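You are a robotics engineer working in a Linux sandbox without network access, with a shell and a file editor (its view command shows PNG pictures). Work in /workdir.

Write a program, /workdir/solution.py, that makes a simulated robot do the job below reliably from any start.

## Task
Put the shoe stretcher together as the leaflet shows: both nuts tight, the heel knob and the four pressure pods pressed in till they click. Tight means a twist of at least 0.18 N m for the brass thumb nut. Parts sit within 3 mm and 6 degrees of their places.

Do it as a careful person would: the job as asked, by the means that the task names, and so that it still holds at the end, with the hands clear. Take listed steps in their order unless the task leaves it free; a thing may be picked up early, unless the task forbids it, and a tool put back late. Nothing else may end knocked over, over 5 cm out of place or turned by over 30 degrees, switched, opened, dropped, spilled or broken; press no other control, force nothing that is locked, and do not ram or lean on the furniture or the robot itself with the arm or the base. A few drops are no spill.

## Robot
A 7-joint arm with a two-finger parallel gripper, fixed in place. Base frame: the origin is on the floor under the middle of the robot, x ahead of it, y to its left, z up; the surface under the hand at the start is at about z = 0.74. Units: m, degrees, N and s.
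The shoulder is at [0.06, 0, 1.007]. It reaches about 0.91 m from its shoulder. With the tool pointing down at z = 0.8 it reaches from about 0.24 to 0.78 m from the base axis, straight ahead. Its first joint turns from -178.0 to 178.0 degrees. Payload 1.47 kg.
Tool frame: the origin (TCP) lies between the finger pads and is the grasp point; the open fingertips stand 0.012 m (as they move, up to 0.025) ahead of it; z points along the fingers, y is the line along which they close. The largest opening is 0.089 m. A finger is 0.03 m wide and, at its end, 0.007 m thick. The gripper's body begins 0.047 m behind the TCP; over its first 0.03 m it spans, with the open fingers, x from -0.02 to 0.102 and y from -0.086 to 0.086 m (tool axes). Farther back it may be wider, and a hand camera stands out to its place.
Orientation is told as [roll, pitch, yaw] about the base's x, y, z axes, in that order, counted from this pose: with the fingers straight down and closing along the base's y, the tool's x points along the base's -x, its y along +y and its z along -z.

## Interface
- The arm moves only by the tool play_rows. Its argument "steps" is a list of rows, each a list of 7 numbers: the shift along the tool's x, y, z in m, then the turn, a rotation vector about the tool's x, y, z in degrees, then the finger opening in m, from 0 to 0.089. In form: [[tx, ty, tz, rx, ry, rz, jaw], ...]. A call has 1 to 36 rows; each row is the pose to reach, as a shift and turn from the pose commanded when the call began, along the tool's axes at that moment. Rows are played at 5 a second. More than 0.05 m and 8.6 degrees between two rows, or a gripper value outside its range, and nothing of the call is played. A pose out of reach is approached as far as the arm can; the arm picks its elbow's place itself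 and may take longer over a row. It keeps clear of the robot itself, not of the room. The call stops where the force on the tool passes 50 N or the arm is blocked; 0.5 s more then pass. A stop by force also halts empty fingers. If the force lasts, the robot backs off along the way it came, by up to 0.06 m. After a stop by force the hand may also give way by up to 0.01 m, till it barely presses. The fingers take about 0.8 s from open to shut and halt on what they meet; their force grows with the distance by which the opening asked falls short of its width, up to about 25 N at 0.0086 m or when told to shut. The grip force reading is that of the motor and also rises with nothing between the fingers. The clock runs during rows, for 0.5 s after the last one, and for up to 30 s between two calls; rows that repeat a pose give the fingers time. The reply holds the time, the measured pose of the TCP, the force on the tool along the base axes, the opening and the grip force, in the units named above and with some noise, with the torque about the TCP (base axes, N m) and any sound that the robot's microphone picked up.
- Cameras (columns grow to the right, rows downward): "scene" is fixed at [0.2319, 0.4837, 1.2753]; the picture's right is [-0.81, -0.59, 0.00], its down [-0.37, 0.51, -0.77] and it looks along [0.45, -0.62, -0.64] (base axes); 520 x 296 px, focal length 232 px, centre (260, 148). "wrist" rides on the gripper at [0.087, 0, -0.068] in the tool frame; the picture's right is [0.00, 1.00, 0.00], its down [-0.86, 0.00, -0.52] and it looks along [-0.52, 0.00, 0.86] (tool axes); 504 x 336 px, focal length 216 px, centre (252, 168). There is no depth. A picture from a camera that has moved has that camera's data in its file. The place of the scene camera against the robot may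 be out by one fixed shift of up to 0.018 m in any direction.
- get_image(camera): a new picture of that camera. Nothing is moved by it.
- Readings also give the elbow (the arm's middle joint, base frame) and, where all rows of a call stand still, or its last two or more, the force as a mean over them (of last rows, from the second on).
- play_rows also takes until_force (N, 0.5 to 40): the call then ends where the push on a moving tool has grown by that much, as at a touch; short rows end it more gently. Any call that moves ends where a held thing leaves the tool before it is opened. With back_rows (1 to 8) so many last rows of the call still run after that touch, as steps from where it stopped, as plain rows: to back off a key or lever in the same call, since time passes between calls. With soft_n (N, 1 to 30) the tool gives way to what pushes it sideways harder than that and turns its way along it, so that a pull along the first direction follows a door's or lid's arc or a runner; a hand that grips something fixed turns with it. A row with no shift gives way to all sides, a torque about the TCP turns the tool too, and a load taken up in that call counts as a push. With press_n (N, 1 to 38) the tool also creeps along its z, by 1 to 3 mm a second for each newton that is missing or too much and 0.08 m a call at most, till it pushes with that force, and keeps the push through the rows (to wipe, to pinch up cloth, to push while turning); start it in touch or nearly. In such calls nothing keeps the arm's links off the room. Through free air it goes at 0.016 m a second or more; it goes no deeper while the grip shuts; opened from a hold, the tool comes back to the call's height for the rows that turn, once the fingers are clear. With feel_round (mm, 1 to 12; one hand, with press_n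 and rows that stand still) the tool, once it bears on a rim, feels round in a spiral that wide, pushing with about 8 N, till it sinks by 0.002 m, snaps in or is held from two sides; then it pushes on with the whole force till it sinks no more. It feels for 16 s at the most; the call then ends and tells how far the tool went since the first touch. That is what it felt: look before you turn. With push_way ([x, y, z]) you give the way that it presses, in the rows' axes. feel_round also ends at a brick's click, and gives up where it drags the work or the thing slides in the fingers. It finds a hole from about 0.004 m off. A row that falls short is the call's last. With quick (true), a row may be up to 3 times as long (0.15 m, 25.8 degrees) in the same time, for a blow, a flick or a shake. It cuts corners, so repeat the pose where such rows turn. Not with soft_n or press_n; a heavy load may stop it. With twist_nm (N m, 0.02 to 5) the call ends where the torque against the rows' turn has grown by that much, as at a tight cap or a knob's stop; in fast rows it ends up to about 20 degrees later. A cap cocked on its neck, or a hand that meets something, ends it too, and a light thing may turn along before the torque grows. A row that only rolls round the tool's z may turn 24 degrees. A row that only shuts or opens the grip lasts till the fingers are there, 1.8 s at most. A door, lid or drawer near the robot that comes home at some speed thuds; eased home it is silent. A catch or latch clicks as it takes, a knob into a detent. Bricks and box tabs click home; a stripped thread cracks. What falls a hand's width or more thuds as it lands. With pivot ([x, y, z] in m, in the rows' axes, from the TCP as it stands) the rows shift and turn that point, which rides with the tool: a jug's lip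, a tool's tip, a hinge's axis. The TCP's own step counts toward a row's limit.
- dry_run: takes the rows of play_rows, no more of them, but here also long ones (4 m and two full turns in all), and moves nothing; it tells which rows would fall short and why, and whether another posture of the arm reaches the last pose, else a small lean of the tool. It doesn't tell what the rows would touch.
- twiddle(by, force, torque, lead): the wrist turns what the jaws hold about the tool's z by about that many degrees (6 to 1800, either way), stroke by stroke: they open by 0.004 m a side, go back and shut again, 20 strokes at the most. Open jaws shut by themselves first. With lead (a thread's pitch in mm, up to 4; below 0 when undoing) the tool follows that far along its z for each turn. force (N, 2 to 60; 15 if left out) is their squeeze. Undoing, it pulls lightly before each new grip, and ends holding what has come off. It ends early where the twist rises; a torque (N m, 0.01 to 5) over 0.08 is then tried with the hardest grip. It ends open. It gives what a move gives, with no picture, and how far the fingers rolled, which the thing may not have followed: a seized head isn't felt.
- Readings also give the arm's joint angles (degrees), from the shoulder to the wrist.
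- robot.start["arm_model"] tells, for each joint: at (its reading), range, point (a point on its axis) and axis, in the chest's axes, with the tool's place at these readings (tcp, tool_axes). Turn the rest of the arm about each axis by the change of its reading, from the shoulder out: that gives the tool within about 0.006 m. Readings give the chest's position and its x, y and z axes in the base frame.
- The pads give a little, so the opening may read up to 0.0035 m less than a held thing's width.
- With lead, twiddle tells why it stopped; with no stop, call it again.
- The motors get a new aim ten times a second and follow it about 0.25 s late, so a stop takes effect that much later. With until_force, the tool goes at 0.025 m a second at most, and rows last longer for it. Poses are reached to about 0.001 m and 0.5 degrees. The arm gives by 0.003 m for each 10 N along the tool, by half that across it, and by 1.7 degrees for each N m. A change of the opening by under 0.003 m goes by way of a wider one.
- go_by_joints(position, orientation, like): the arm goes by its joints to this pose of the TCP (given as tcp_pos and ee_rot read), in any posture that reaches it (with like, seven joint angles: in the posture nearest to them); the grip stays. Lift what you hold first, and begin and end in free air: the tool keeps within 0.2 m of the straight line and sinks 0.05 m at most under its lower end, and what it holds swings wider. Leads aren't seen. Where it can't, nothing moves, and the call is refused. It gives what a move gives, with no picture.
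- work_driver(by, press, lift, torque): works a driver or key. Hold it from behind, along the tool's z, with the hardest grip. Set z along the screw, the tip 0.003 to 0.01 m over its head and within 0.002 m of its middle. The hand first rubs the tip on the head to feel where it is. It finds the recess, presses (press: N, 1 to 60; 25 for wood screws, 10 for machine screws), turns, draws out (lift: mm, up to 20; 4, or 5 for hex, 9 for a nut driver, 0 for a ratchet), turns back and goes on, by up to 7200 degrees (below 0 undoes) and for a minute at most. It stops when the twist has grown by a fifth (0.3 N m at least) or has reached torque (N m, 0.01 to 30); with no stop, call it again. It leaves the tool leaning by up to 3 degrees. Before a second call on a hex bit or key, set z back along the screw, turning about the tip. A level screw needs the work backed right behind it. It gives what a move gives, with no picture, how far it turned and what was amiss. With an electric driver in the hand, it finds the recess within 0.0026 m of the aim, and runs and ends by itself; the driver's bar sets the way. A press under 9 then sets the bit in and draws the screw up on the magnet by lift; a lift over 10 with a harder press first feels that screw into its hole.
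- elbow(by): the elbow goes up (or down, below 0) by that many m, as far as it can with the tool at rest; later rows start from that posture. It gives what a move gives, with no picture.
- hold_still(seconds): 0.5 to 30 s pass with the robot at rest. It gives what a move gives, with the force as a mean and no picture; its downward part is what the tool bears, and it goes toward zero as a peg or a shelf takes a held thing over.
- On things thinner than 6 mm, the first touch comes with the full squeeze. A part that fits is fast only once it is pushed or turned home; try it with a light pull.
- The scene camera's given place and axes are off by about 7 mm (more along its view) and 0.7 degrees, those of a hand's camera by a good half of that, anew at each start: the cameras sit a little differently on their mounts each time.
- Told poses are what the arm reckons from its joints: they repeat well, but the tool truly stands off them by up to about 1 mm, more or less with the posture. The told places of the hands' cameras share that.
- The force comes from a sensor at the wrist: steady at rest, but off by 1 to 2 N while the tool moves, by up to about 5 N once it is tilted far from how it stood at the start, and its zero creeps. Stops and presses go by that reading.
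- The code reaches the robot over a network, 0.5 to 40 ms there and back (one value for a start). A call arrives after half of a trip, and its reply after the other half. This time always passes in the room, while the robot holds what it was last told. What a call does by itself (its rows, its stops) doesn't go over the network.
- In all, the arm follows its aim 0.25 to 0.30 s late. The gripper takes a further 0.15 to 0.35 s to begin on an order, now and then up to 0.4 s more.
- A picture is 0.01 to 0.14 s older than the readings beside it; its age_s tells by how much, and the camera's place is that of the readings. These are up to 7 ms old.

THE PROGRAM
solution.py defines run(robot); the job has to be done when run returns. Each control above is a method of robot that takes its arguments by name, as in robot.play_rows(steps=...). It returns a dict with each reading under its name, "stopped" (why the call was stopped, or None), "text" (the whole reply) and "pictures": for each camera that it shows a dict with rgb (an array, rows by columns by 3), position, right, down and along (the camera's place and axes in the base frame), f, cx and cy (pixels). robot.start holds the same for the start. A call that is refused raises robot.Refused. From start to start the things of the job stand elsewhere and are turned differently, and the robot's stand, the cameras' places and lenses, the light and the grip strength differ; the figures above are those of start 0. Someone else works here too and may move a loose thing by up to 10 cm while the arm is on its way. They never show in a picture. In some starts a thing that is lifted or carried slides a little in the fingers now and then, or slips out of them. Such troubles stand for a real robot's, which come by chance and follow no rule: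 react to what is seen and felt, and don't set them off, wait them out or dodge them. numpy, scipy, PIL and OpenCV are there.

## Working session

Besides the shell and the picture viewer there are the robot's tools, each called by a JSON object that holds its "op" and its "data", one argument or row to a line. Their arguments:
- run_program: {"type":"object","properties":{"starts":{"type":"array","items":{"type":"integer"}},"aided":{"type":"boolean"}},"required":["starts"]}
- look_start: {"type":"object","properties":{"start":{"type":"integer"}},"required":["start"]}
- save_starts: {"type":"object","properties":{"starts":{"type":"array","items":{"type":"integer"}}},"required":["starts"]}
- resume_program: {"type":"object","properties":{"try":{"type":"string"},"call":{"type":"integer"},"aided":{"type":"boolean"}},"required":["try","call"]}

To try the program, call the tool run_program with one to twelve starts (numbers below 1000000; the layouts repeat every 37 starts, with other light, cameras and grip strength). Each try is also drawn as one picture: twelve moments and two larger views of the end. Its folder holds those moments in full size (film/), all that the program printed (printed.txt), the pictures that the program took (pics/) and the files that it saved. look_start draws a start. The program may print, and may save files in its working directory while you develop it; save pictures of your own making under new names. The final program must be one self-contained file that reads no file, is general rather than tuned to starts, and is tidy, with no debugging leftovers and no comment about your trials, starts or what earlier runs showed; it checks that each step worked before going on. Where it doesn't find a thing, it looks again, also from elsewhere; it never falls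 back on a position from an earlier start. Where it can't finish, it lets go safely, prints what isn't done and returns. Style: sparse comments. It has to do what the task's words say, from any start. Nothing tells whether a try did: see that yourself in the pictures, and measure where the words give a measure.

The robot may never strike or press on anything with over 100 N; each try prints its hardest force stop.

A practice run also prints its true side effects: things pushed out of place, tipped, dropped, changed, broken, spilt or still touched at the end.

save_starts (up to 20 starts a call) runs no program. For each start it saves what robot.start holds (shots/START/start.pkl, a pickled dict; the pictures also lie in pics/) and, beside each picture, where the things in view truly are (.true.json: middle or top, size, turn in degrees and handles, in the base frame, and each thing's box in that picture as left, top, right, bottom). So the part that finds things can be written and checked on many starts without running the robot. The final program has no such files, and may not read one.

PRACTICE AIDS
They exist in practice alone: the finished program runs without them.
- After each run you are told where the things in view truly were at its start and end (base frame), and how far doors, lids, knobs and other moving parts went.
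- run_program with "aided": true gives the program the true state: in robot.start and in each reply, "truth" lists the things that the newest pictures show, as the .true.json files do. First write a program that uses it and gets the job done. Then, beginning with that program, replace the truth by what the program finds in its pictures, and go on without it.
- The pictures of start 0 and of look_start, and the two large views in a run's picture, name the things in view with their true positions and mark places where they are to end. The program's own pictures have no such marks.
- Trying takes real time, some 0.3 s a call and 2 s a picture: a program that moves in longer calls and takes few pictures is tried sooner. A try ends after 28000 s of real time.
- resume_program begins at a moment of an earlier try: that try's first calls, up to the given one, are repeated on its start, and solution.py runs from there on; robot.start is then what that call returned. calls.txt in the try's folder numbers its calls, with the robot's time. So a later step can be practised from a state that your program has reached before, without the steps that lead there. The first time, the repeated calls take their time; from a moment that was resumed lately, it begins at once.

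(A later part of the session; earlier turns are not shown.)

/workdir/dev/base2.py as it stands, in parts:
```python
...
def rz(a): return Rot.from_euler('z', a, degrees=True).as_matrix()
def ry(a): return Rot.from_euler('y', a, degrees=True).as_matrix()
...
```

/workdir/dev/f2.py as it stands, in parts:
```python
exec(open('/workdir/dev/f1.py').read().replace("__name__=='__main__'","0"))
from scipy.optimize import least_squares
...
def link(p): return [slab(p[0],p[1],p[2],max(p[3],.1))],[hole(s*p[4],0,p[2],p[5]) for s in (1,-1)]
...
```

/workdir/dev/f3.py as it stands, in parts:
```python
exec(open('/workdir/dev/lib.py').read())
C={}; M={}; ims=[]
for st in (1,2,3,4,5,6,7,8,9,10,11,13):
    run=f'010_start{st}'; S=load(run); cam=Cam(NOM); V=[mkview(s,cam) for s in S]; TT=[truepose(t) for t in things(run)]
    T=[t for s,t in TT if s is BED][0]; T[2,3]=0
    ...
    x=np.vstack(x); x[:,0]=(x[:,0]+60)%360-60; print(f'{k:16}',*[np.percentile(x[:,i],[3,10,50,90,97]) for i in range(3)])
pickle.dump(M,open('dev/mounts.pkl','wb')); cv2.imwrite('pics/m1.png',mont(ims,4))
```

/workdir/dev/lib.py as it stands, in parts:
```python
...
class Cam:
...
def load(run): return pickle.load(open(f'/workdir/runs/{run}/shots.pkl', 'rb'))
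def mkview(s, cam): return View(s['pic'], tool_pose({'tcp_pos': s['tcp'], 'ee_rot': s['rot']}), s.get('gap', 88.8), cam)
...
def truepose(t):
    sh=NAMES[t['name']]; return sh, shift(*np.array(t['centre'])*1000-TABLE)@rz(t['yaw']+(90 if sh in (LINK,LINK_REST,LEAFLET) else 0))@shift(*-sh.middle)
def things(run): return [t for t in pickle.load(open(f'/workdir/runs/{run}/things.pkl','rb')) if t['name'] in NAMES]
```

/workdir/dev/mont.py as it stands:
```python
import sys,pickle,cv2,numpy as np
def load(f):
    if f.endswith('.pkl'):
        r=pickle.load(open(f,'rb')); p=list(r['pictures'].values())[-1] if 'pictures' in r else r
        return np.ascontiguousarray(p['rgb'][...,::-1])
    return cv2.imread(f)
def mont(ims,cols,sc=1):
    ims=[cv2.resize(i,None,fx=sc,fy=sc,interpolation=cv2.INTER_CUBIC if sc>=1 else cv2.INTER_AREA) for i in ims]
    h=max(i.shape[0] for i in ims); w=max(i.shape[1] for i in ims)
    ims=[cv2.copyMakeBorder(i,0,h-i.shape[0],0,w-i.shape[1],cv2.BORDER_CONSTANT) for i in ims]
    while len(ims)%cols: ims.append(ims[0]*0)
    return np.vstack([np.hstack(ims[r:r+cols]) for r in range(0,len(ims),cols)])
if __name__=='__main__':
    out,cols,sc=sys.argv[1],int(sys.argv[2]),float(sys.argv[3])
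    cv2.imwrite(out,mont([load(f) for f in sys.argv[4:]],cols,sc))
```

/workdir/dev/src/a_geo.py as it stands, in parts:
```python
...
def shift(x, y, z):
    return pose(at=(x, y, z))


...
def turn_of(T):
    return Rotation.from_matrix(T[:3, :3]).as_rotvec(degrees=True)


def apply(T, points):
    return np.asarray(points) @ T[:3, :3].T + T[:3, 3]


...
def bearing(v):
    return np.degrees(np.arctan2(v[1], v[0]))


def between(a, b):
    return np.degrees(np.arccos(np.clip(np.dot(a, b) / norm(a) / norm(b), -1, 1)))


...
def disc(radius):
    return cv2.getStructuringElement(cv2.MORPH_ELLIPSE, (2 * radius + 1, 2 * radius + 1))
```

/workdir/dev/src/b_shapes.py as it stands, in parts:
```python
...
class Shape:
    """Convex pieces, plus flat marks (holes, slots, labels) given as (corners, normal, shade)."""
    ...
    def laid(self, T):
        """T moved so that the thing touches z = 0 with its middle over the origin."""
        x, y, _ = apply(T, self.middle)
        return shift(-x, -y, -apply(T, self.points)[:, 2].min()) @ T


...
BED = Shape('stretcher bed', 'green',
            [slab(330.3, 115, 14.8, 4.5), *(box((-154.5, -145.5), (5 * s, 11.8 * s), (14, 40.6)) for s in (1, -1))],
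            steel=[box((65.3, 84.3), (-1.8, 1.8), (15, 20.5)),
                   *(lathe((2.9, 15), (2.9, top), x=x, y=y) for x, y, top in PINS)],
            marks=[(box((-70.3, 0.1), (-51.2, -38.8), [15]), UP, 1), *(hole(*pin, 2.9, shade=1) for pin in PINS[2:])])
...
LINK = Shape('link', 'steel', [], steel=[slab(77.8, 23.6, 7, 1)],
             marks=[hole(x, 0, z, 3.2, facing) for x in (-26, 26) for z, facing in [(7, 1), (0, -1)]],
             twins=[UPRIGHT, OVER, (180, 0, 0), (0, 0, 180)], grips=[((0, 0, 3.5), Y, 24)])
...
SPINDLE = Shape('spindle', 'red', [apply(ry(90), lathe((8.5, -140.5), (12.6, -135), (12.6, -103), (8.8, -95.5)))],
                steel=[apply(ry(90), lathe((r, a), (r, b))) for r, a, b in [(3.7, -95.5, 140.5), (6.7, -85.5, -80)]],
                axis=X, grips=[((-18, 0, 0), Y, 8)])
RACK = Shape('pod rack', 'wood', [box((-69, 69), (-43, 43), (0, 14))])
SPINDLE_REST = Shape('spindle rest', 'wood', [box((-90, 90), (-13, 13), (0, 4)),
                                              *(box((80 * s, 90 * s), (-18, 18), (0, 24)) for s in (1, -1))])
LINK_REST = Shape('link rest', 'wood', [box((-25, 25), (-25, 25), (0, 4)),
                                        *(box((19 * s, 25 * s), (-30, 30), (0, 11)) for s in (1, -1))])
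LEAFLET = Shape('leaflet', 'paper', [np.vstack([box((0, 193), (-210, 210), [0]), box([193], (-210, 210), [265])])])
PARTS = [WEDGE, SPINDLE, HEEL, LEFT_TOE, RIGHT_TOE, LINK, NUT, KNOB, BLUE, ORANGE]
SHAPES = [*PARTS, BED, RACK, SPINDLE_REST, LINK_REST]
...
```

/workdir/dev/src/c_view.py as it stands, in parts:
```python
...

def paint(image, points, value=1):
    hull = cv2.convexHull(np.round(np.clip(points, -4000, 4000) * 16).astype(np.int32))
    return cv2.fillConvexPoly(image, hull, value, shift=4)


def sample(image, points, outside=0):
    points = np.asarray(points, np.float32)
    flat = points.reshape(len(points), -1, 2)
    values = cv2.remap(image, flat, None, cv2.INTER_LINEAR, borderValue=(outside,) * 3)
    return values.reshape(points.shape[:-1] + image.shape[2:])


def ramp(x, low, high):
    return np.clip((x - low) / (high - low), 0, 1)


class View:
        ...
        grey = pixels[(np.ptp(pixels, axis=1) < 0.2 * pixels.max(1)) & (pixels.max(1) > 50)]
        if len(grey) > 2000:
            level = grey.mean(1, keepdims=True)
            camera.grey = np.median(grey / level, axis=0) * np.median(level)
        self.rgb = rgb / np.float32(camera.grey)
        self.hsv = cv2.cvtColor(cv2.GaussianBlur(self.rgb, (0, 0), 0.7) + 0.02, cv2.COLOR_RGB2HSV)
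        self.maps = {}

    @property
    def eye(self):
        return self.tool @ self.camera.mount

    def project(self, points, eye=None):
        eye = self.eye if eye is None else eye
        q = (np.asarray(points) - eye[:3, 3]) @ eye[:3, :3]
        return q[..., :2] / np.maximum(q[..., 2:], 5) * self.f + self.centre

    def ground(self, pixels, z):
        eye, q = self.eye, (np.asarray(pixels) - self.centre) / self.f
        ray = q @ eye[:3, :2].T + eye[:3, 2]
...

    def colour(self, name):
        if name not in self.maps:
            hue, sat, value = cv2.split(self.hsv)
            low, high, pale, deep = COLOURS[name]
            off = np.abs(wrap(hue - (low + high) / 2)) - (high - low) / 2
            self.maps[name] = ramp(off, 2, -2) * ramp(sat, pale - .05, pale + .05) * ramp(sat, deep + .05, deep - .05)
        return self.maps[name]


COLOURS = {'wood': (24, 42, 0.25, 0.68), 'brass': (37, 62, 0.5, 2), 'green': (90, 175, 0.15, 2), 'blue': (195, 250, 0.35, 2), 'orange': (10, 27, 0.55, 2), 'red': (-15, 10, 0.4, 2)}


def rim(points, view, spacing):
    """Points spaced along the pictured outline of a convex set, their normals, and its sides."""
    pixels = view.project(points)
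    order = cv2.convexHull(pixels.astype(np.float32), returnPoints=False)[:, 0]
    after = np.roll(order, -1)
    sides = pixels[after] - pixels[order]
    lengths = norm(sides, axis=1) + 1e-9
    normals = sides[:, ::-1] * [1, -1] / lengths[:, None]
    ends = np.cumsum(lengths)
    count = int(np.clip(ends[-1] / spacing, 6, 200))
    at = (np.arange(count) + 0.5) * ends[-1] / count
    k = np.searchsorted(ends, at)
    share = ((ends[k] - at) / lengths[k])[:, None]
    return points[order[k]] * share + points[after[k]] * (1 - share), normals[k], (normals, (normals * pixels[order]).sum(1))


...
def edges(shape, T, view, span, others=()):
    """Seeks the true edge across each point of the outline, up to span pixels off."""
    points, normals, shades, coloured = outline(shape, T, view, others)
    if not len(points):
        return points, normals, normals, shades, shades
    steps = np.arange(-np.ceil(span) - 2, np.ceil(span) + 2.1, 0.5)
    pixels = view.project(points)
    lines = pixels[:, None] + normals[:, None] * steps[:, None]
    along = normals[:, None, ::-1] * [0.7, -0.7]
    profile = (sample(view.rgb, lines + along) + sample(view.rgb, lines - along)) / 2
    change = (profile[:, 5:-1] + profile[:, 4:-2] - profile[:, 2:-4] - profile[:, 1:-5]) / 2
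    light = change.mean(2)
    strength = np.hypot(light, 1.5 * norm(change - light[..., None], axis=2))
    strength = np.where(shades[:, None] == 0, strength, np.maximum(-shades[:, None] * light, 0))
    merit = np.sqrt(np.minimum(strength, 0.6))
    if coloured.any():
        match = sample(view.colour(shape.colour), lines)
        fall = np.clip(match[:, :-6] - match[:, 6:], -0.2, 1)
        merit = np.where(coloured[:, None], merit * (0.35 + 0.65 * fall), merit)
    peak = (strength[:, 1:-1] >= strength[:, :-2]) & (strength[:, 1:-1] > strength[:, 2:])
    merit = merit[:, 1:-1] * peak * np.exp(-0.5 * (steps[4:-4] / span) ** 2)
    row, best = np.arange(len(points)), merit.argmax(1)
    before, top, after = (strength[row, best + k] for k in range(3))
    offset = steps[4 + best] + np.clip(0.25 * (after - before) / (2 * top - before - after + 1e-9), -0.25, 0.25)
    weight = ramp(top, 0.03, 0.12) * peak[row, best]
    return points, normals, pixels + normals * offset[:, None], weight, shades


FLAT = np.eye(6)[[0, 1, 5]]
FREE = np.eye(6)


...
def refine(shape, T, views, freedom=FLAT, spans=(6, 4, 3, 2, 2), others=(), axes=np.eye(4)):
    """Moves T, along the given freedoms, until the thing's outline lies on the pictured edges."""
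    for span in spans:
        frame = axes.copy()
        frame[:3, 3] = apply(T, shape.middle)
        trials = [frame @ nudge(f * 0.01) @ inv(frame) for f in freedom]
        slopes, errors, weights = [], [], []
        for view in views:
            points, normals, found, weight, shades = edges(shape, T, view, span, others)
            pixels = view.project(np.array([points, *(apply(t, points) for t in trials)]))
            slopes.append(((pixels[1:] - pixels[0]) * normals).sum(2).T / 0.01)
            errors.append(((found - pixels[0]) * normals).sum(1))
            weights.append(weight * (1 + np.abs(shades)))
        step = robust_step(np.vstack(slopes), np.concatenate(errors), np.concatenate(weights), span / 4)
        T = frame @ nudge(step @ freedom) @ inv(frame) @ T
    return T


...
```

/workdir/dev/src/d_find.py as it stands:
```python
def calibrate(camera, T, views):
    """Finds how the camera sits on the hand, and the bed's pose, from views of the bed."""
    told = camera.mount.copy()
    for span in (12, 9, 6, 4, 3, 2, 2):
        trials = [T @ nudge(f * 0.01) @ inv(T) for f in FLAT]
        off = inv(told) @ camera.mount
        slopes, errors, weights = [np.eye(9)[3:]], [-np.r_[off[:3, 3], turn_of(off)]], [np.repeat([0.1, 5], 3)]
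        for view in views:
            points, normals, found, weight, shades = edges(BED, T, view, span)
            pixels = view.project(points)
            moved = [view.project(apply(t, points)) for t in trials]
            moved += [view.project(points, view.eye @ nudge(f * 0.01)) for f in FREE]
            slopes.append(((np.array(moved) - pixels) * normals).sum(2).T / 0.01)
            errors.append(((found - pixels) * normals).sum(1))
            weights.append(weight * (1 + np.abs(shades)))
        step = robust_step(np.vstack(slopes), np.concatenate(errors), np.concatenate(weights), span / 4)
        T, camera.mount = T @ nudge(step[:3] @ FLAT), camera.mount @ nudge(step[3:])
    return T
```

View /workdir/pics/m1.png

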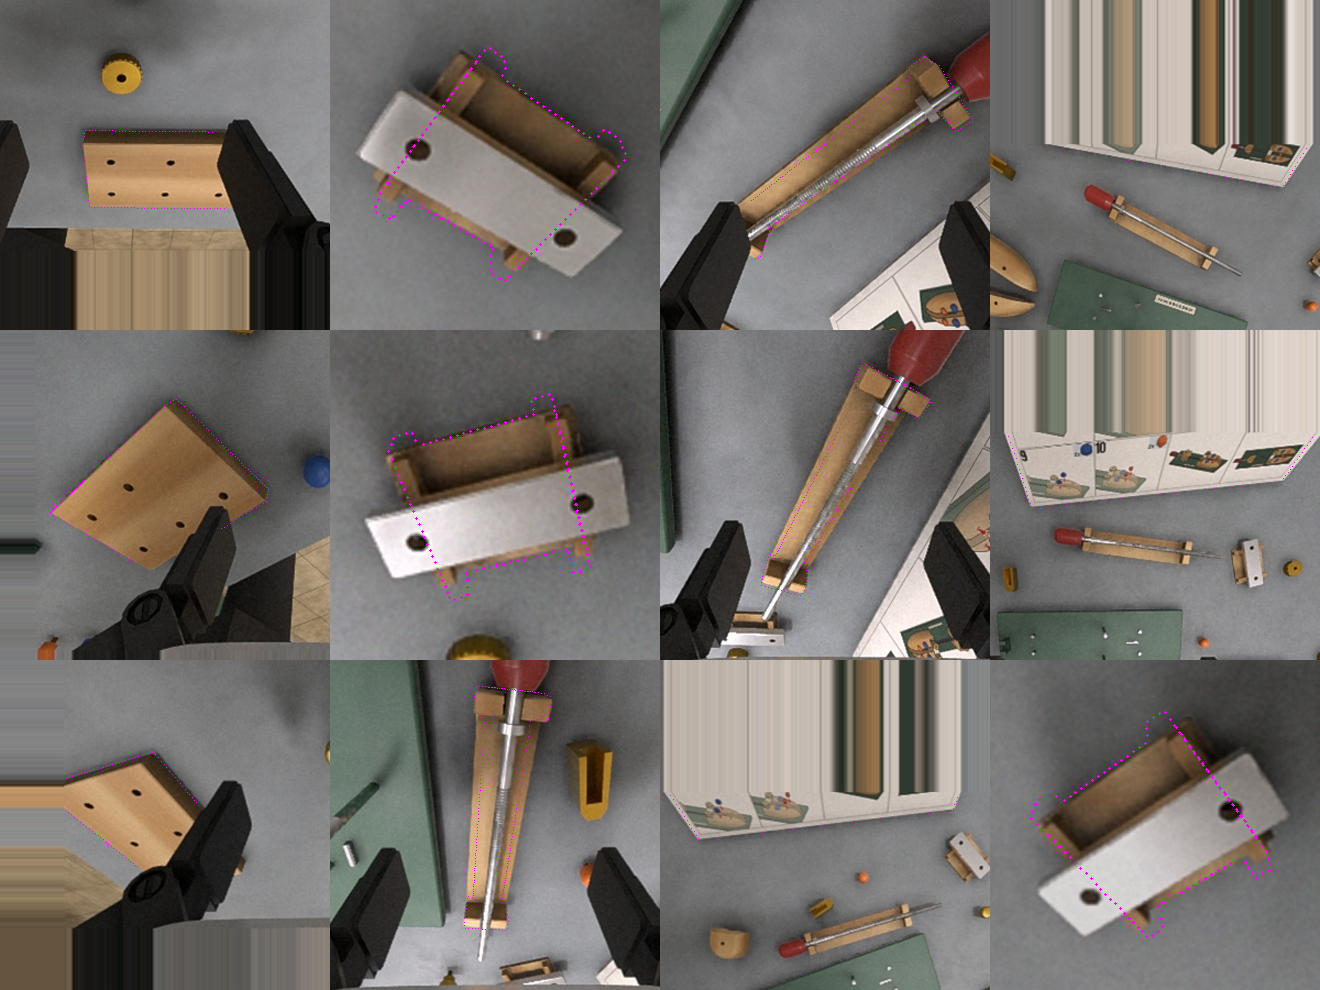

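```bash
cd /workdir; export OMP_NUM_THREADS=1 OPENBLAS_NUM_THREADS=1
cat > dev/ed.py <<'E'
def sub(f, *pairs):
    f = '/workdir/dev/src/' + f if '/' not in f else f
    s = open(f).read()
    for a, b in zip(pairs[::2], pairs[1::2]):
        assert s.count(a) == 1, (s.count(a), a)
        s = s.replace(a, b)
    open(f, 'w').write(s)
def span(f, a, b, new):
    f = '/workdir/dev/src/' + f
    s = open(f).read(); assert s.count(a) == 1, (s.count(a), a); i = s.index(a); j = s.index(b, i + 1) if b else len(s)
    open(f, 'w').write(s[:i] + new + s[j:])
E
PYTHONPATH=dev python3 - <<'E'
from ed import *
sub('b_shapes.py',"box((-90, 90), (-13, 13), (0, 4))","box((-90, 90), (-18, 18), (0, 4))",
"box((-25, 25), (-25, 25), (0, 4))","box((-30, 30), (-22, 22), (0, 4))","(19 * s, 25 * s), (-30, 30)","(19 * s, 25 * s), (-25, 25)")
span('c_view.py',"COLOURS = {","def rim(","")
sub('c_view.py',"def paint(","""# lowest and highest hue, lowest and highest saturation, lowest brightness
COLOURS = {'green': (95, 165, .07, 2, 0), 'wood': (25, 36, .34, .66, 0), 'brass': (35.5, 64, .38, 2, 0),
           'blue': (200, 245, .28, 2, 0), 'orange': (12, 27, .5, 2, 0), 'red': (-12, 12, .35, 2, 0),
           'paper': (5, 55, .05, .2, .9), 'floor': (25, 42, .17, .4, 0), 'table': (-200, 200, 1e-6, .07, .45)}


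def paint(""",
"""            low, high, pale, deep = COLOURS[name]
""","""            low, high, pale, deep, dark = COLOURS[name]
""",
"""            self.maps[name] = ramp(off, 2, -2) * ramp(sat, pale - .05, pale + .05) * ramp(sat, deep + .05, deep - .05)
""","""            self.maps[name] = ramp(off, 1.5, -1.5) * ramp(np.minimum(sat - pale, deep - sat), -.02, .02) * (value > dark)
""","1e-6, .07, .45","-1, .07, .45",
"""    return points, normals, pixels + normals * offset[:, None], weight, shades
""","""    hit = weight * np.exp(-0.6 * offset ** 2) * np.where(coloured, 0.55 + 0.45 * fall[row, best + 1], 1)
    return points, normals, pixels + normals * offset[:, None], weight * (1 + np.abs(shades)), hit
""",
"""    merit = np.sqrt(np.minimum(strength, 0.6))
    if coloured.any():
        match = sample(view.colour(shape.colour), lines)
        fall = np.clip(match[:, :-6] - match[:, 6:], -0.2, 1)
        merit = np.where(coloured[:, None], merit * (0.35 + 0.65 * fall), merit)
""","""    match = sample(view.colour(shape.colour), lines) if coloured.any() else np.zeros(lines.shape[:2])
    fall = np.clip(match[:, :-6] - match[:, 6:], -0.2, 1)
    merit = np.sqrt(np.minimum(strength, 0.6)) * np.where(coloured[:, None], 0.35 + 0.65 * fall, 1)
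""",
"points, normals, found, weight, shades = edges(shape","points, normals, found, weight, _ = edges(shape","weights.append(weight * (1 + np.abs(shades)))","weights.append(weight)",
"FREE = np.eye(6)\n","LEVEL = np.eye(6)[[0, 1, 2, 5]]\nFREE = np.eye(6)\n",
"    def colour(self, name):","""    def sees(self, point):
        return sample(self.free, self.project([point]))[0] > 0.5

    def cover(self, things):
        image = np.zeros_like(self.free)
        for thing in things:
            for piece in thing.shape.pieces:
                paint(image, self.project(apply(thing.T, piece)))
        return cv2.dilate(image, disc(2))

    def colour(self, name):""")
sub('d_find.py',"weight, shades = edges","weight, _ = edges","weight * (1 + np.abs(shades))","weight")
E
cat >> dev/src/d_find.py <<'E'
class Thing:
    def __init__(self, shape, T, quality=0.0):
        self.shape, self.T, self.quality = shape, T, quality
        self.mounted = False

    @property
    def middle(self):
        return apply(self.T, self.shape.middle)


def judge(shape, T, views, others=()):
    """The thing at T, with the share of its outline that the pictures bear out."""
    hits = np.concatenate([edges(shape, T, view, 2, others)[4] for view in views])
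    return Thing(shape, T, hits.sum() / (len(hits) + 2))


def fitted(guesses, views, freedom, others=()):
    """The best of several guessed poses, after refining them."""
    rough = [judge(s, refine(s, T, views, freedom, (5, 3, 2), others), views, others) for s, T in guesses]
    rough.sort(key=lambda thing: -thing.quality)
    fine = [judge(t.shape, refine(t.shape, t.T, views, freedom, (3, 2, 2), others), views, others) for t in rough[:4]]
    return max(fine, key=lambda thing: thing.quality, default=Thing(None, None))


def grid(centre, half, cell, z):
    steps = np.arange(-half, half + 1) * cell
    x, y = np.meshgrid(steps + centre[0], steps + centre[1])
    return np.dstack([x, y, np.full_like(x, z)])


def matches(shape, rests, views, evidence, spot, reach):
    """Slides the thing's silhouette over the pictures, at every heading; the best poses, with scores."""
    cell = np.clip(shape.radius / 16, 1, 4)
    step = 360 if shape.axis is UP else np.clip(500 // shape.radius, 3, 20)
    half = int(shape.radius * 1.3 / cell) + 3
    results = []
    for rest in rests:
        z = apply(rest, shape.middle)[2]
        plane = grid(spot, half + int(reach / cell), cell, z)
        maps = [sample(image, view.project(plane)) for view, image in zip(views, evidence)]
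        turns = shape.axis is None or abs(rest[2, :3] @ shape.axis) < 0.99
        scored = []
        for yaw in np.arange(0, 360 if turns else 1, step):
            T, total = shift(*spot, 0) @ rz(yaw) @ rest, 0
            pieces = [apply(T, piece) for piece in shape.pieces[:shape.coloured]]
            for view, image in zip(views, maps):
                mask = np.zeros((2 * half + 1,) * 2, np.float32)
                for piece in pieces:
                    paint(mask, (view.ground(view.project(piece), z)[:, :2] - spot) / cell + half)
                total += cv2.matchTemplate(image, 1.5 * mask - 0.5 * cv2.dilate(mask, disc(2)), cv2.TM_CCORR)
            _, score, _, at = cv2.minMaxLoc(total)
            scored.append((score * cell ** 2, shift(*(np.array(at) - len(total) // 2) * cell, 0) @ T))
        values = np.array([score for score, _ in scored])
        peaks = (values >= np.roll(values, 1)) & (values >= np.roll(values, -1)) | (shape is SPINDLE)
        results += [(score, shape, T) for (score, T), peak in zip(scored, peaks) if peak]
    return results


def tumbles(shape):
    """Evenly spread ways of lying, for a thing that leans on something."""
    rolls = [0] if shape.axis is not None else None
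    return [shape.laid(ry(tilt) @ rz(roll)) for tilt in range(15, 180, 25)
            for roll in rolls or np.linspace(0, 360, int(3 + 10 * np.sin(np.radians(tilt))), endpoint=False)]


def hole_pairs(view, tops):
    """Poses of the link that two dark spots on a grey ground would suit."""
    value = view.hsv[..., 2]
    size = int(np.clip(6 * view.f / view.eye[2, 3], 3, 12))
    around = cv2.morphologyEx(value, cv2.MORPH_CLOSE, disc(size))
    _, _, stats, spots = cv2.connectedComponentsWithStats(np.uint8((value < 0.68 * around) & (around > 0.4)))
    pale = cv2.blur(view.hsv[..., 1], (3 * size,) * 2)
    spots = spots[(stats[:, 2:4].max(1) <= 2.2 * np.minimum(stats[:, 2:4].min(1), size)) & (stats[:, 4] >= size ** 2 / 6)
                  & (sample(pale, spots) < 0.2) & (sample(view.free, spots) > 0.5)]
    poses = []
    for top in tops:
        places = view.ground(spots, top)
        apart = norm(places[:, None] - places, axis=2)
        for a, b in np.argwhere(np.triu(np.abs(apart - 52) < 4.5)):
            along = np.linspace(spots[a], spots[b], 11)[2:-2]
            if sample(view.hsv[..., 1], along).max() < 0.2 and (sample(value / around, along) > 0.8).all():
                poses.append(shift(*(places[a] + places[b]) / 2 - UP * 7) @ rz(bearing(places[a] - places[b])))
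    return poses


E
cat > dev/src/e_world.py <<'E'
# ---------------------------------------------------------------- what lies where

CELL, HALF = 2.0, 500
PLAN = grid(SHOULDER, HALF, CELL, 0).astype(np.float32)
SURE = 0.5


def cell_of(points):
    cells = np.clip(np.round((np.asarray(points)[..., :2] - SHOULDER[:2]) / CELL).astype(int) + HALF, 0, 2 * HALF)
    return cells[..., 1], cells[..., 0]


def window(low, high):
    (top, left), (bottom, right) = cell_of(low), cell_of(high)
    return slice(top, bottom + 1), slice(left, right + 1)


def heights(things):
    """A map of how high the things stand."""
    result = np.zeros(PLAN.shape[:2], np.float32)
    for thing in things:
        for piece, planes in zip(thing.shape.pieces, thing.shape.planes):
            corners, planes = apply(thing.T, piece), planes @ inv(thing.T)
            area = window(corners.min(0) - CELL, corners.max(0) + CELL)
            slope = planes[:, 2] + 1e-7
            z = -(PLAN[area][..., :2] @ planes[:, :2].T + planes[:, 3] - 0.5 * norm(planes[:, :2], axis=1)) / slope
            top, bottom = z[..., slope > 0].min(2), z[..., slope < 0].max(2)
            result[area] = np.maximum(result[area], top * (top >= bottom))
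    return result


def mosaic(views, images, plane):
    """The mean of the images over a plane, and how many views see each of its points."""
    total = count = 0
    for view, image in zip(views, images):
        pixels, eye = view.project(plane), view.eye[:3, 3]
        seen = sample(view.free, pixels) * (norm(plane - eye, axis=2) < 2.2 * eye[2])
        total, count = total + sample(image, pixels) * seen, count + seen
    return np.float32(total / np.maximum(count, 1)), count


class World:
    def __init__(self):
        self.things, self.puzzles = [], []
        self.table = np.ones(PLAN.shape[:2], bool)
        self.bare = np.zeros(PLAN.shape[:2], bool)

    def all(self, *shapes):
        return [thing for thing in self.things if thing.shape in shapes]

    def loose(self, shape):
        return [thing for thing in self.all(shape) if not thing.mounted]

    def relief(self, without=()):
        return heights([thing for thing in self.things if thing not in without])

    def find_table(self, views):
        """Cuts the floor off the plan by straight lines, and finds the leaflet."""
        grey, _ = mosaic(views, [view.colour('table') for view in views], PLAN)
        floor, _ = mosaic(views, [view.colour('floor') for view in views], PLAN[::3, ::3])
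        votes, points = (floor - grey[::3, ::3]).ravel(), PLAN[::3, ::3].reshape(-1, 3)
        for _ in range(3):
            points, votes, cuts = points[votes != 0], votes[votes != 0], []
            for angle in range(360):
                gains = np.cumsum(np.bincount(((points @ rz(angle)[:3, 0] + 1600) / 4).astype(int), votes, 1))
                cuts.append((gains.max(), angle, gains.argmax() * 4 - 1596))
            gain, angle, edge = max(cuts)
            if gain < 300:
                break
            votes = votes * (points @ rz(angle)[:3, 0] > edge)
            self.table &= PLAN @ rz(angle)[:3, 0] > edge
        self.bare = self.table & (grey > 0.5)

        paper, count = mosaic(views, [view.colour('paper') for view in views], PLAN[::3, ::3])
        image, guesses = paper * self.table[::3, ::3] - grey[::3, ::3], []
        for yaw in range(0, 360, 3):
            mask = np.zeros((91, 91), np.float32)
            paint(mask, apply(rz(yaw), box((-40, 30), (-250, 250), [0]))[:, :2] / (3 * CELL) + 45, -0.6)
            paint(mask, apply(rz(yaw), box((0, 40), (-215, 215), [0]))[:, :2] / (3 * CELL) + 45, 1)
            facing = PLAN[::3, ::3] @ rz(yaw)[:3, 0] > 250
            _, score, _, (x, y) = cv2.minMaxLoc(cv2.filter2D(image, -1, mask, borderType=cv2.BORDER_CONSTANT) * facing)
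            guesses.append((score, shift(*PLAN[3 * y, 3 * x]) @ rz(yaw)))
        score, T = max(guesses, key=lambda guess: guess[0])
        if score > 320:
            self.things.append(judge(LEAFLET, refine(LEAFLET, T, views, spans=(10, 8, 6, 4, 3)), views))

    def scan(self, views, centre=SHOULDER, radius=1000, afresh=(), colours=None):
        """Brings the things within radius of centre up to date; those of the colours afresh are sought anew."""
        def near(point):
            return norm((point - centre)[:2]) < radius

        for thing in [t for t in self.things if near(t.middle) and not t.mounted and t.shape in PARTS]:
            showing = [view for view in views if view.sees(thing.middle)]
            if showing:
                again = fitted([(thing.shape, thing.T)], showing, FLAT, self.before(thing.middle, thing))
                if thing.shape.colour in afresh or again.quality < 0.4:
                    self.things.remove(thing)
                elif len(showing) > 1:
                    thing.T = again.T
        self.puzzles = [(colour, spot) for colour, spot in self.puzzles if not near(spot)]
        area = window(centre - radius - 80, centre + radius + 80)
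        for colour in colours or ('red', 'steel', 'wood', 'brass', 'blue', 'orange'):
            if colour != 'steel':
                self.seek(colour, views, area, near, colour in afresh)
            elif not any(near(link.middle) or link.mounted for link in self.all(LINK)):
                self.seek_link(views, near)

    def before(self, spot, but=None):
        """The parts that may hide a thing at this spot."""
        return [(t.shape, t.T) for t in self.all(*PARTS)
                if t is not but and norm((t.middle - spot)[:2]) < t.shape.radius + 35]

    def seek_link(self, views, near):
        ground, found = self.relief(), []
        for T in [T for view in views for T in hole_pairs(view, (7, 20, 58))]:
            spot = T[:3, 3]
            if near(spot) and self.table[cell_of(spot)] and ground[cell_of(spot)] < spot[2] + 20 \
                    and spot[2] < ground[window(spot - 30, spot + 30)].max() + 15:
                found.append(self.settle([(LINK, T)], [view for view in views if view.sees(spot)], spot))
        best = max(found, key=lambda thing: thing.quality, default=None)
        if best and best.quality > SURE:
            self.things.append(best)

    def settle(self, guesses, views, spot, tumbled=()):
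        """Fits the guesses as lying level, and as leaning if the pictures clearly say so."""
        if not views:
            return Thing(None, None)
        others = self.before(spot)
        best = fitted(guesses, views, LEVEL if len(views) > 1 else FLAT, others)
        if len(views) > 1 and best.shape in PARTS and views[0].eye[2, 3] < 300:
            leaning = fitted([(best.shape, best.T), *tumbled], views, FREE, others)
            if leaning.quality > best.quality + 0.06:
                return leaning
        if best.shape and apply(best.T, best.shape.points)[:, 2].min() < 2.5:
            T = shift(0, 0, -apply(best.T, best.shape.points)[:, 2].min()) @ best.T
            best = judge(best.shape, refine(best.shape, T, views, FLAT, (3, 2), others), views, others)
        return best

    def seek(self, colour, views, area, near, thorough):
        """Explains the patches of one colour, the largest first."""
        plane, done = PLAN[area] + UP * 14, ~self.table[area]
        shapes = [shape for shape in SHAPES if shape.colour == colour]
        for _ in range(14):
            known = self.all(*shapes, LEAFLET)
            open_to = [view.free * (1 - view.cover(known)) for view in views]
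            share, _ = mosaic(views, [view.colour(colour) * free for view, free in zip(views, open_to)], plane)
            patches = cv2.morphologyEx(np.uint8((share > 0.3) & ~done), cv2.MORPH_OPEN, disc(2))
            _, labels, stats, centres = cv2.connectedComponentsWithStats(cv2.dilate(patches, disc(2)))
            spots = plane[0, 0] + np.c_[centres * CELL, np.zeros(len(centres))]
            order = [k for k in np.argsort(-stats[:, 4]) if k and near(spots[k])]
            if not order:
                return
            spot, size = spots[order[0]], stats[order[0], 2:4].max() * CELL
            showing = sorted((k for k, view in enumerate(views) if view.sees(spot)),
                             key=lambda k: norm(views[k].eye[:3, 3] - spot))[:3]
            seen = [views[k] for k in showing]
            evidence = [(2 * views[k].colour(colour) - 1) * open_to[k] for k in showing]
            thing = self.identify(shapes, seen, evidence, spot, size, thorough) if seen else Thing(None, None)
            if thing.quality > SURE and all(norm(thing.middle - other.middle) > 9 for other in known):
                self.things.append(thing)
            else:
                done |= labels == order[0]
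                self.puzzles.append((colour, spot))

    def identify(self, shapes, views, evidence, spot, size, thorough):
        under = np.median(self.relief()[window(spot - 12, spot + 12)])
        levels = [0, under] if under > 5 else [0]

        def guesses(rests_of, count):
            found = []
            for shape in shapes:
                rests = [shift(0, 0, z) @ rest for z in levels for rest in rests_of(shape)]
                reach = size / 2 + (135 if shape is SPINDLE else shape.radius / 2 + under / 2)
                found += matches(shape, rests, views, evidence, spot[:2], reach)
            found.sort(key=lambda match: -match[0])
            firsts = [next(m for m in found if m[1] is shape) for shape in shapes if shape not in
                      [m[1] for m in found[:count]]]
            return [(shape, T) for score, shape, T in found[:count] + firsts if score > 0.5 * found[0][0]]

        level = guesses(lambda shape: shape.rests, 16)
        thing = self.settle(level, views, spot)
        if thorough and thing.quality < 0.75 and SPINDLE not in shapes:
            shapes = [shape for shape in shapes if shape in PARTS]
            thing = self.settle(level, views, spot, guesses(tumbles, 24))
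        return thing


E
PYTHONPATH=dev python3 - <<'E'
from ed import *
sub('d_find.py',"step = 360 if shape.axis is UP else np.clip","step = np.clip")
sub('b_shapes.py',"RACK = Shape(","SPINDLE.rests = [shift(0, 0, 20), SPINDLE.laid(ry(2.1))]\nRACK = Shape(")
sub('c_view.py',"""    @property
    def eye(self):
        return self.tool @ self.camera.mount
""","""    @property
    def eye(self):
        return self.tool @ self.camera.mount
""")
E
cat > dev/f4.py <<'E'
exec(open('/workdir/dev/lib.py').read())
M=pickle.load(open('dev/mounts.pkl','rb'))
def report(W,TT,only=None):
    left=list(W.things); out=[]; q=[]
    for sh,T in TT:
        m=apply(T,sh.middle); c=min([t for t in left if t.shape is sh],key=lambda t:norm(t.middle-m),default=None)
        if c is None or norm(c.middle-m)>30: out.append(f'MISS {sh.name} r{norm((m-SHOULDER)[:2]):.0f}'); continue
        left.remove(c); d=norm(c.middle-m)
        a=min(norm(turn_of(inv(T@tw)@c.T)) if sh.axis is None else between((T@tw)[:3,:3]@sh.axis,c.T[:3,:3]@sh.axis) for tw in (sh.twins if sh in PARTS+[BED] else [np.eye(4),rz(180)]))
        q.append(c.quality)
        if d>3.5 or a>6: out.append(f'{sh.name} d{d:.1f} a{a:.0f} q{c.quality:.2f}')
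    return out+[f'EXTRA {t.shape.name} {t.middle.round()} q{t.quality:.2f}' for t in left]+[f'q {np.sort(q)[:3]}']
if __name__=='__main__':
  for st in map(int,sys.argv[1:]):
    run=f'010_start{st}'; S=load(run); cam=Cam(M[st]); V=[mkview(s,cam) for s in S[:5]]; TT=[truepose(t) for t in things(run)]
    t=time.time(); W=World(); W.find_table(V); t1=time.time(); W.scan(V,colours=['green']); W.scan(V)
    print(st,f'{t1-t:.1f} {time.time()-t1:.1f}s',report(W,TT),[(c,p[:2].round().tolist()) for c,p in W.puzzles],flush=True)
E
python3 dev/f4.py 1 2 3 4 5 6 > /tmp/o1 2>&1 &  python3 dev/f4.py 7 8 9 10 11 13 > /tmp/o2 2>&1; wait; cat /tmp/o1 /tmp/o2
```

```text
1 1.9 25.3s ['spindle d5.7 a2 q0.69', 'blue pod d4.2 a180 q0.92', 'orange pod d4.7 a180 q0.87', 'MISS link rest r657', 'leaflet d5.1 a0 q0.87', 'q [0.69 0.75 0.76]'] [('wood', [601.0, 358.0]), ('wood', [582.0, 397.0])]
2 1.3 26.4s ['spindle d5.0 a2 q0.71', 'blue pod d3.1 a180 q0.91', 'heel knob d9.5 a180 q0.70', 'MISS link rest r612', 'leaflet d4.2 a0 q0.66', 'q [0.66 0.7  0.71]'] [('wood', [494.0, -715.0]), ('wood', [602.0, -252.0]), ('wood', [607.0, -294.0])]
3 1.3 25.9s ['blue pod d1.6 a42 q0.90', 'orange pod d4.5 a180 q0.86', 'blue pod d2.6 a42 q0.88', 'leaflet d5.7 a0 q0.78', 'MISS link rest r682', 'q [0.76 0.77 0.78]'] [('wood', [598.0, -390.0]), ('wood', [590.0, -437.0])]
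4 1.5 29.5s ['orange pod d4.4 a180 q0.87', 'heel knob d4.6 a58 q0.71', 'MISS link rest r588', 'MISS blue pod r521', 'MISS blue pod r540', 'q [0.69 0.7  0.71]'] [('wood', [596.0, -202.0]), ('wood', [611.0, -241.0])]
5 1.4 25.9s ['blue pod d1.3 a180 q0.89', 'MISS link rest r620', 'q [0.7  0.8  0.81]'] [('wood', [488.0, -427.0]), ('wood', [485.0, -467.0])]
6 1.6 27.3s ['spindle d3.8 a1 q0.57', 'blue pod d0.7 a180 q0.76', 'blue pod d2.9 a180 q0.87', 'MISS link rest r761', 'leaflet d4.4 a0 q0.78', 'EXTRA right toe block [ 899. -142.   18.] q0.57', 'q [0.57 0.67 0.71]'] [('wood', [699.0, 398.0]), ('wood', [723.0, 361.0])]
7 1.5 29.1s ['spindle d6.2 a2 q0.68', 'blue pod d1.4 a180 q0.87', 'orange pod d0.7 a180 q0.83', 'blue pod d1.5 a42 q0.90', 'orange pod d3.7 a180 q0.85', 'MISS link rest r541', 'leaflet d4.9 a0 q0.67', 'q [0.67 0.68 0.77]'] [('wood', [508.0, 295.0]), ('wood', [536.0, 265.0])]
8 1.4 23.7s ['spindle d6.2 a2 q0.69', 'blue pod d1.7 a42 q0.89', 'blue pod d1.5 a180 q0.79', 'orange pod d4.0 a180 q0.87', 'MISS link rest r689', 'q [0.69 0.72 0.76]'] [('wood', [664.0, 288.0]), ('wood', [879.0, -197.0]), ('wood', [698.0, 260.0])]
9 1.3 26.8s ['orange pod d3.8 a180 q0.86', 'heel knob d5.2 a64 q0.77', 'MISS link rest r562', 'q [0.55 0.72 0.77]'] [('wood', [439.0, -392.0]), ('wood', [441.0, -435.0])]
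10 1.3 31.3s ['spindle d6.4 a2 q0.71', 'blue pod d1.8 a42 q0.87', 'heel knob d10.4 a180 q0.74', 'orange pod d4.3 a180 q0.82', 'MISS link rest r665', 'leaflet d4.8 a0 q0.61', 'q [0.61 0.71 0.72]'] [('wood', [549.0, -448.0]), ('wood', [575.0, -413.0])]
11 1.5 29.1s ['spindle d7.3 a2 q0.67', 'blue pod d0.9 a180 q0.78', 'orange pod d3.7 a0 q0.81', 'MISS link rest r684', 'MISS thumb nut r664', 'MISS thumb nut r677', 'MISS leaflet r912', 'EXTRA leaflet [470. 830. 132.] q0.66', 'q [0.67 0.74 0.74]'] [('wood', [856.0, -75.0]), ('wood', [647.0, 335.0]), ('wood', [674.0, 302.0])]
13 1.7 30.3s ['spindle d5.8 a2 q0.74', 'blue pod d2.6 a42 q0.89', 'blue pod d0.8 a180 q0.82', 'orange pod d3.4 a180 q0.86', 'MISS link rest r667', 'EXTRA pod rack [ 501. -756.    7.] q0.50', 'q [0.74 0.76 0.78]'] [('wood', [653.0, -272.0]), ('wood', [660.0, -312.0])]
```

```bash
cd /workdir; export OMP_NUM_THREADS=1 OPENBLAS_NUM_THREADS=1
cat > /tmp/m.py <<'E'
exec(open('/workdir/dev/lib.py').read())
ims=[]
for st,ks in ((4,(0,1,3)),(11,(2,3,4))):
    S=load(f'010_start{st}'); ims+=[np.ascontiguousarray(S[k]['pic']['rgb'][...,::-1]) for k in ks]
    print([(t['name'][:12],t['centre']) for t in things(f'010_start{st}') if 'blue' in t['name'] or 'nut' in t['name']])
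cv2.imwrite('pics/m1.png',mont(ims,3))
E
python3 /tmp/m.py; python3 -m cProfile -s tottime dev/f4.py 5 | head -24 | cut -c1-150
```

```text
[('brass thumb ', [0.307, -0.262, 0.745]), ('blue pressur', [0.465, -0.226, 0.75]), ('brass thumb ', [0.516, -0.213, 0.745]), ('blue pressur', [0.382, -0.376, 0.75]), ('blue pressur', [0.426, -0.371, 0.749]), ('blue pressur', [0.455, -0.368, 0.75])]
[('brass thumb ', [0.523, 0.206, 0.745]), ('blue pressur', [0.565, 0.26, 0.75]), ('brass thumb ', [0.698, 0.141, 0.745]), ('blue pressur', [0.615, 0.412, 0.75]), ('brass thumb ', [0.715, 0.107, 0.746]), ('brass thumb ', [0.734, 0.066, 0.745])]
5 1.5 28.9s ['blue pod d1.3 a180 q0.89', 'MISS link rest r620', 'q [0.7  0.8  0.81]'] [('wood', [488.0, -427.0]), ('wood', [485.0, -467.0])]
         3450637 function calls (3426730 primitive calls) in 31.044 seconds

   Ordered by: internal time

   ncalls  tottime  percall  cumtime  percall filename:lineno(function)
    22301    9.964    0.000    9.964    0.000 {matchTemplate}
    60827    5.628    0.000    5.763    0.000 c_view.py:49(project)
    42774    2.405    0.000    2.405    0.000 {method 'reduce' of 'numpy.ufunc' objects}
       26    1.512    0.058   10.834    0.417 e_world.py:32(mosaic)
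    12471    1.133    0.000    1.133    0.000 {remap}
    25132    1.101    0.000    3.373    0.000 _linalg.py:2623(norm)
       60    0.813    0.014   14.215    0.237 d_find.py:51(matches)
   219084    0.566    0.000    0.566    0.000 {built-in method numpy.asarray}
      120    0.533    0.004    0.533    0.004 {filter2D}
     2931    0.515    0.000    3.151    0.001 c_view.py:130(edges)
    39572    0.514    0.000    0.570    0.000 c_view.py:54(ground)
     8861    0.382    0.000    1.123    0.000 c_view.py:78(rim)
    22439    0.366    0.000    0.366    0.000 {dilate}
       18    0.293    0.016    0.369    0.020 e_world.py:18(heights)
     2931    0.229    0.000    2.131    0.001 c_view.py:106(outline)
    49263    0.229    0.000    0.229    0.000 {convexHull}
    65378    0.207    0.000    0.211    0.000 _methods.py:98(_clip)
    38894    0.204    0.000    0.210    0.000 a_geo.py:49(apply)
```

View /workdir/pics/m1.png

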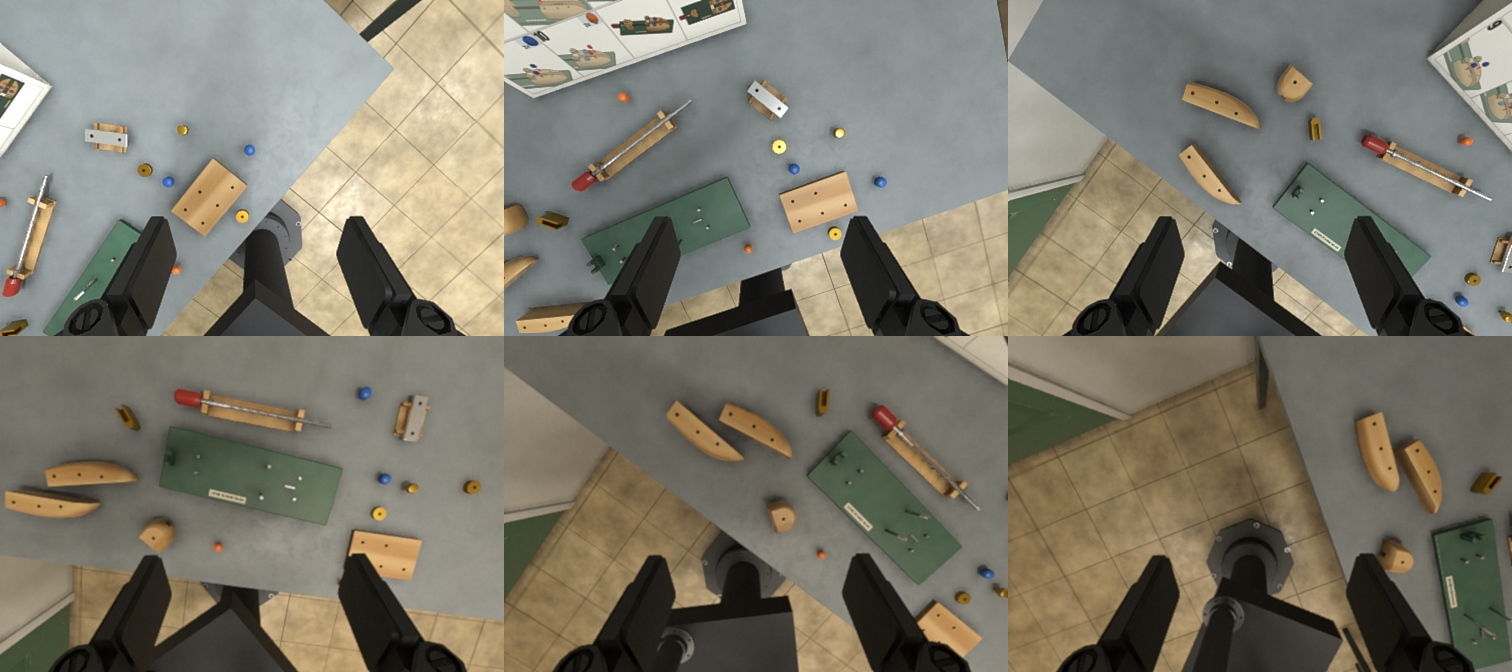

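```bash
cd /workdir; export OMP_NUM_THREADS=1 OPENBLAS_NUM_THREADS=1
PYTHONPATH=dev python3 - <<'E'
from ed import *
sub('d_find.py',"""    cell = np.clip(shape.radius / 16, 1, 4)
    step = np.clip(500 // shape.radius, 3, 20)
    half = int(shape.radius * 1.3 / cell) + 3
    results = []
    for rest in rests:
        z = apply(rest, shape.middle)[2]
""","""    points = np.vstack(shape.pieces[:shape.coloured])
    anchor = (points.min(0) + points.max(0)) / 2
    radius = norm(points - anchor, axis=1).max()
    cell, step = np.clip(radius / 16, 1, 4), np.clip(550 // shape.radius, 3, 20)
    half = int(radius * 1.25 / cell) + 3
    results = []
    for rest in rests:
        x, y, z = apply(rest, anchor)
""","T, total = shift(*spot, 0) @ rz(yaw) @ rest, 0","T, total = shift(*spot, 0) @ rz(yaw) @ shift(-x, -y, 0) @ rest, 0")
span('e_world.py',"def mosaic(","class World",'''class Mosaic:
    """Averages one image for each view over the points of a level plane."""

    def __init__(self, views, plane):
        self.pixels = [np.float32(view.project(plane, np.float32(view.eye))) for view in views]
        self.seen = [sample(view.free, pixels) * (norm(plane - view.eye[:3, 3], axis=2) < 2.2 * view.eye[2, 3])
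                     for view, pixels in zip(views, self.pixels)]

    def __call__(self, images):
        total = sum(sample(image, pixels) * seen for image, pixels, seen in zip(images, self.pixels, self.seen))
        return np.float32(total / np.maximum(sum(self.seen), 1))


''')
span('e_world.py',"    def find_table(","    def scan(",'''    def find_table(self, views):
        """Cuts the floor off the plan by straight lines, and finds the leaflet."""
        mosaic, coarse = Mosaic(views, PLAN), PLAN[::3, ::3]
        grey, floor, paper = (mosaic(view.colour(name) for view in views) for name in ('table', 'floor', 'paper'))
        votes, points = (floor - grey)[::3, ::3].ravel(), coarse.reshape(-1, 3)
        for _ in range(3):
            points, votes, cuts = points[votes != 0], votes[votes != 0], []
            for angle in range(360):
                gains = np.cumsum(np.bincount(((points @ rz(angle)[:3, 0] + 1600) / 4).astype(int), votes, 1))
                cuts.append((gains.max(), angle, gains.argmax() * 4 - 1596))
            gain, angle, edge = max(cuts)
            if gain < 300:
                break
            votes = votes * (points @ rz(angle)[:3, 0] > edge)
            self.table &= PLAN @ rz(angle)[:3, 0] > edge
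        self.bare = self.table & (grey > 0.5)

        image, guesses = (paper * self.table - grey)[::3, ::3], []
        for yaw in range(0, 360, 3):
            mask = np.zeros((91, 91), np.float32)
            paint(mask, apply(rz(yaw), box((-40, 30), (-250, 250), [0]))[:, :2] / (3 * CELL) + 45, -0.6)
            paint(mask, apply(rz(yaw), box((0, 40), (-215, 215), [0]))[:, :2] / (3 * CELL) + 45, 1)
            facing = (coarse - SHOULDER) @ rz(yaw)[:3, 0] > np.maximum(350, 0.6 * norm(coarse - SHOULDER, axis=2))
            _, score, _, (x, y) = cv2.minMaxLoc(cv2.filter2D(image, -1, mask, borderType=cv2.BORDER_CONSTANT) * facing)
            guesses.append((score, shift(*coarse[y, x]) @ rz(yaw)))
        for score, T in sorted(guesses, key=lambda guess: -guess[0]):
            if score > 400 and all(norm(board.T[:3, 3] - T[:3, 3]) > 400 for board in self.all(LEAFLET)):
                self.things.append(judge(LEAFLET, refine(LEAFLET, T, views, spans=(10, 8, 6, 4, 3)), views))

''')
sub('e_world.py',"""        for colour in colours or ('red', 'steel', 'wood', 'brass', 'blue', 'orange'):
            if colour != 'steel':
                self.seek(colour, views, area, near, colour in afresh)
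""","""        mosaic = Mosaic(views, PLAN[area] + np.float32(UP * 14))
        for colour in colours:
            if colour != 'steel':
                self.seek(colour, views, mosaic, area, near, colour in afresh)
""","afresh=(), colours=None):","afresh=(),\n             colours=('red', 'steel', 'wood', 'brass', 'blue', 'orange')):",
"def seek(self, colour, views, area, near, thorough)","def seek(self, colour, views, mosaic, area, near, thorough)",
"plane, done = PLAN[area] + UP * 14, ~self.table[area]","done = ~self.table[area]",
"known = self.all(*shapes, LEAFLET)","known = self.all(*shapes, LEAFLET, *[LINK, SPINDLE] * (colour == 'wood'))",
"share, _ = mosaic(views, [view.colour(colour) * free for view, free in zip(views, open_to)], plane)","share = mosaic(view.colour(colour) * free for view, free in zip(views, open_to))",
"spots = plane[0, 0] + np.c_[centres * CELL, np.zeros(len(centres))]","spots = PLAN[area][0, 0] + np.c_[centres * CELL, np.full(len(centres), 14)]",
"all(norm(thing.middle - other.middle) > 9 for other in known)","all(norm(thing.middle - other.middle) > 9 for other in self.all(*shapes))")
span('e_world.py',"    def identify(",None,'''    def identify(self, shapes, views, evidence, spot, size, thorough):
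        under = np.median(self.relief()[window(spot - 12, spot + 12)])

        def guesses(rests_of, count):
            found = []
            for shape in shapes:
                rests = [shift(0, 0, z) @ rest for z in {0, under * (under > 5 and shape in PARTS)}
                         for rest in (rests_of(shape) if shape in PARTS else shape.rests)]
                if shape.radius < size + 25 or shape is SPINDLE:
                    found += matches(shape, rests, views, evidence, spot[:2], size / 2 + 10 + under / 2)
            found.sort(key=lambda match: -match[0])
            kinds = [match[1] for match in found]
            return [(shape, T) for k, (score, shape, T) in enumerate(found)
                    if score > 0.5 * found[0][0] and (k < count or shape not in kinds[:k])]

        if not thorough:
            thing = self.settle(guesses(lambda shape: shape.rests[:1], 12), views, spot)
            if thing.quality > 0.62:
                return thing
        level = guesses(lambda shape: shape.rests, 18)
        thing = self.settle(level, views, spot)
        if thorough and thing.quality < 0.75 and SPINDLE not in shapes:
            thing = self.settle(level, views, spot, guesses(tumbles, 24))
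        return thing


''')
E
python3 dev/f4.py 1 2 3 4 5 6 > /tmp/o1 2>&1 &  python3 dev/f4.py 7 8 9 10 11 13 > /tmp/o2 2>&1; wait; cat /tmp/o1 /tmp/o2
```

```text
1 2.5 12.6s ['leaflet d5.1 a0 q0.87', 'q [0.59 0.67 0.75]'] []
2 2.4 12.8s ['heel knob d9.5 a180 q0.70', 'leaflet d4.2 a0 q0.66', 'q [0.53 0.66 0.7 ]'] [('wood', [494.0, -715.0])]
3 2.4 11.8s ['leaflet d5.7 a0 q0.78', 'EXTRA leaflet [432. 680. 132.] q0.32', 'q [0.56 0.76 0.77]'] []
4 2.5 8.8s ['MISS blue pod r521', 'MISS blue pod r540', 'q [0.51 0.69 0.7 ]'] []
5 1.8 11.8s ['EXTRA leaflet [472. 680. 132.] q0.38', 'q [0.53 0.7  0.8 ]'] []
6 2.2 11.6s ['spindle d6.6 a2 q0.63', 'link rest d5.4 a0 q0.55', 'leaflet d4.4 a0 q0.78', 'EXTRA right toe block [ 899. -142.   18.] q0.70', 'q [0.55 0.63 0.67]'] []
7 2.5 10.7s ['leaflet d4.9 a0 q0.67', 'q [0.51 0.66 0.67]'] []
8 2.2 12.2s ['q [0.58 0.68 0.72]'] [('wood', [879.0, -197.0])]
9 2.4 12.6s ['EXTRA leaflet [396. 730. 132.] q0.42', 'q [0.51 0.55 0.69]'] []
10 2.0 10.1s ['heel knob d10.4 a180 q0.74', 'leaflet d4.8 a0 q0.61', 'EXTRA leaflet [466. 680. 132.] q0.32', 'q [0.6  0.61 0.71]'] []
11 2.4 12.6s ['spindle d3.6 a0 q0.65', 'orange pod d3.7 a0 q0.81', 'MISS thumb nut r664', 'MISS thumb nut r677', 'MISS leaflet r912', 'q [0.51 0.65 0.74]'] [('wood', [856.0, -75.0])]
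13 2.2 12.9s ['MISS link rest r667', 'MISS leaflet r834', 'EXTRA heel block [898. -13.  27.] q0.62', 'q [0.67 0.73 0.76]'] [('wood', [654.0, -269.0]), ('wood', [549.0, -706.0]), ('blue', [874.0, 75.0]), ('orange', [898.0, 57.0])]
```

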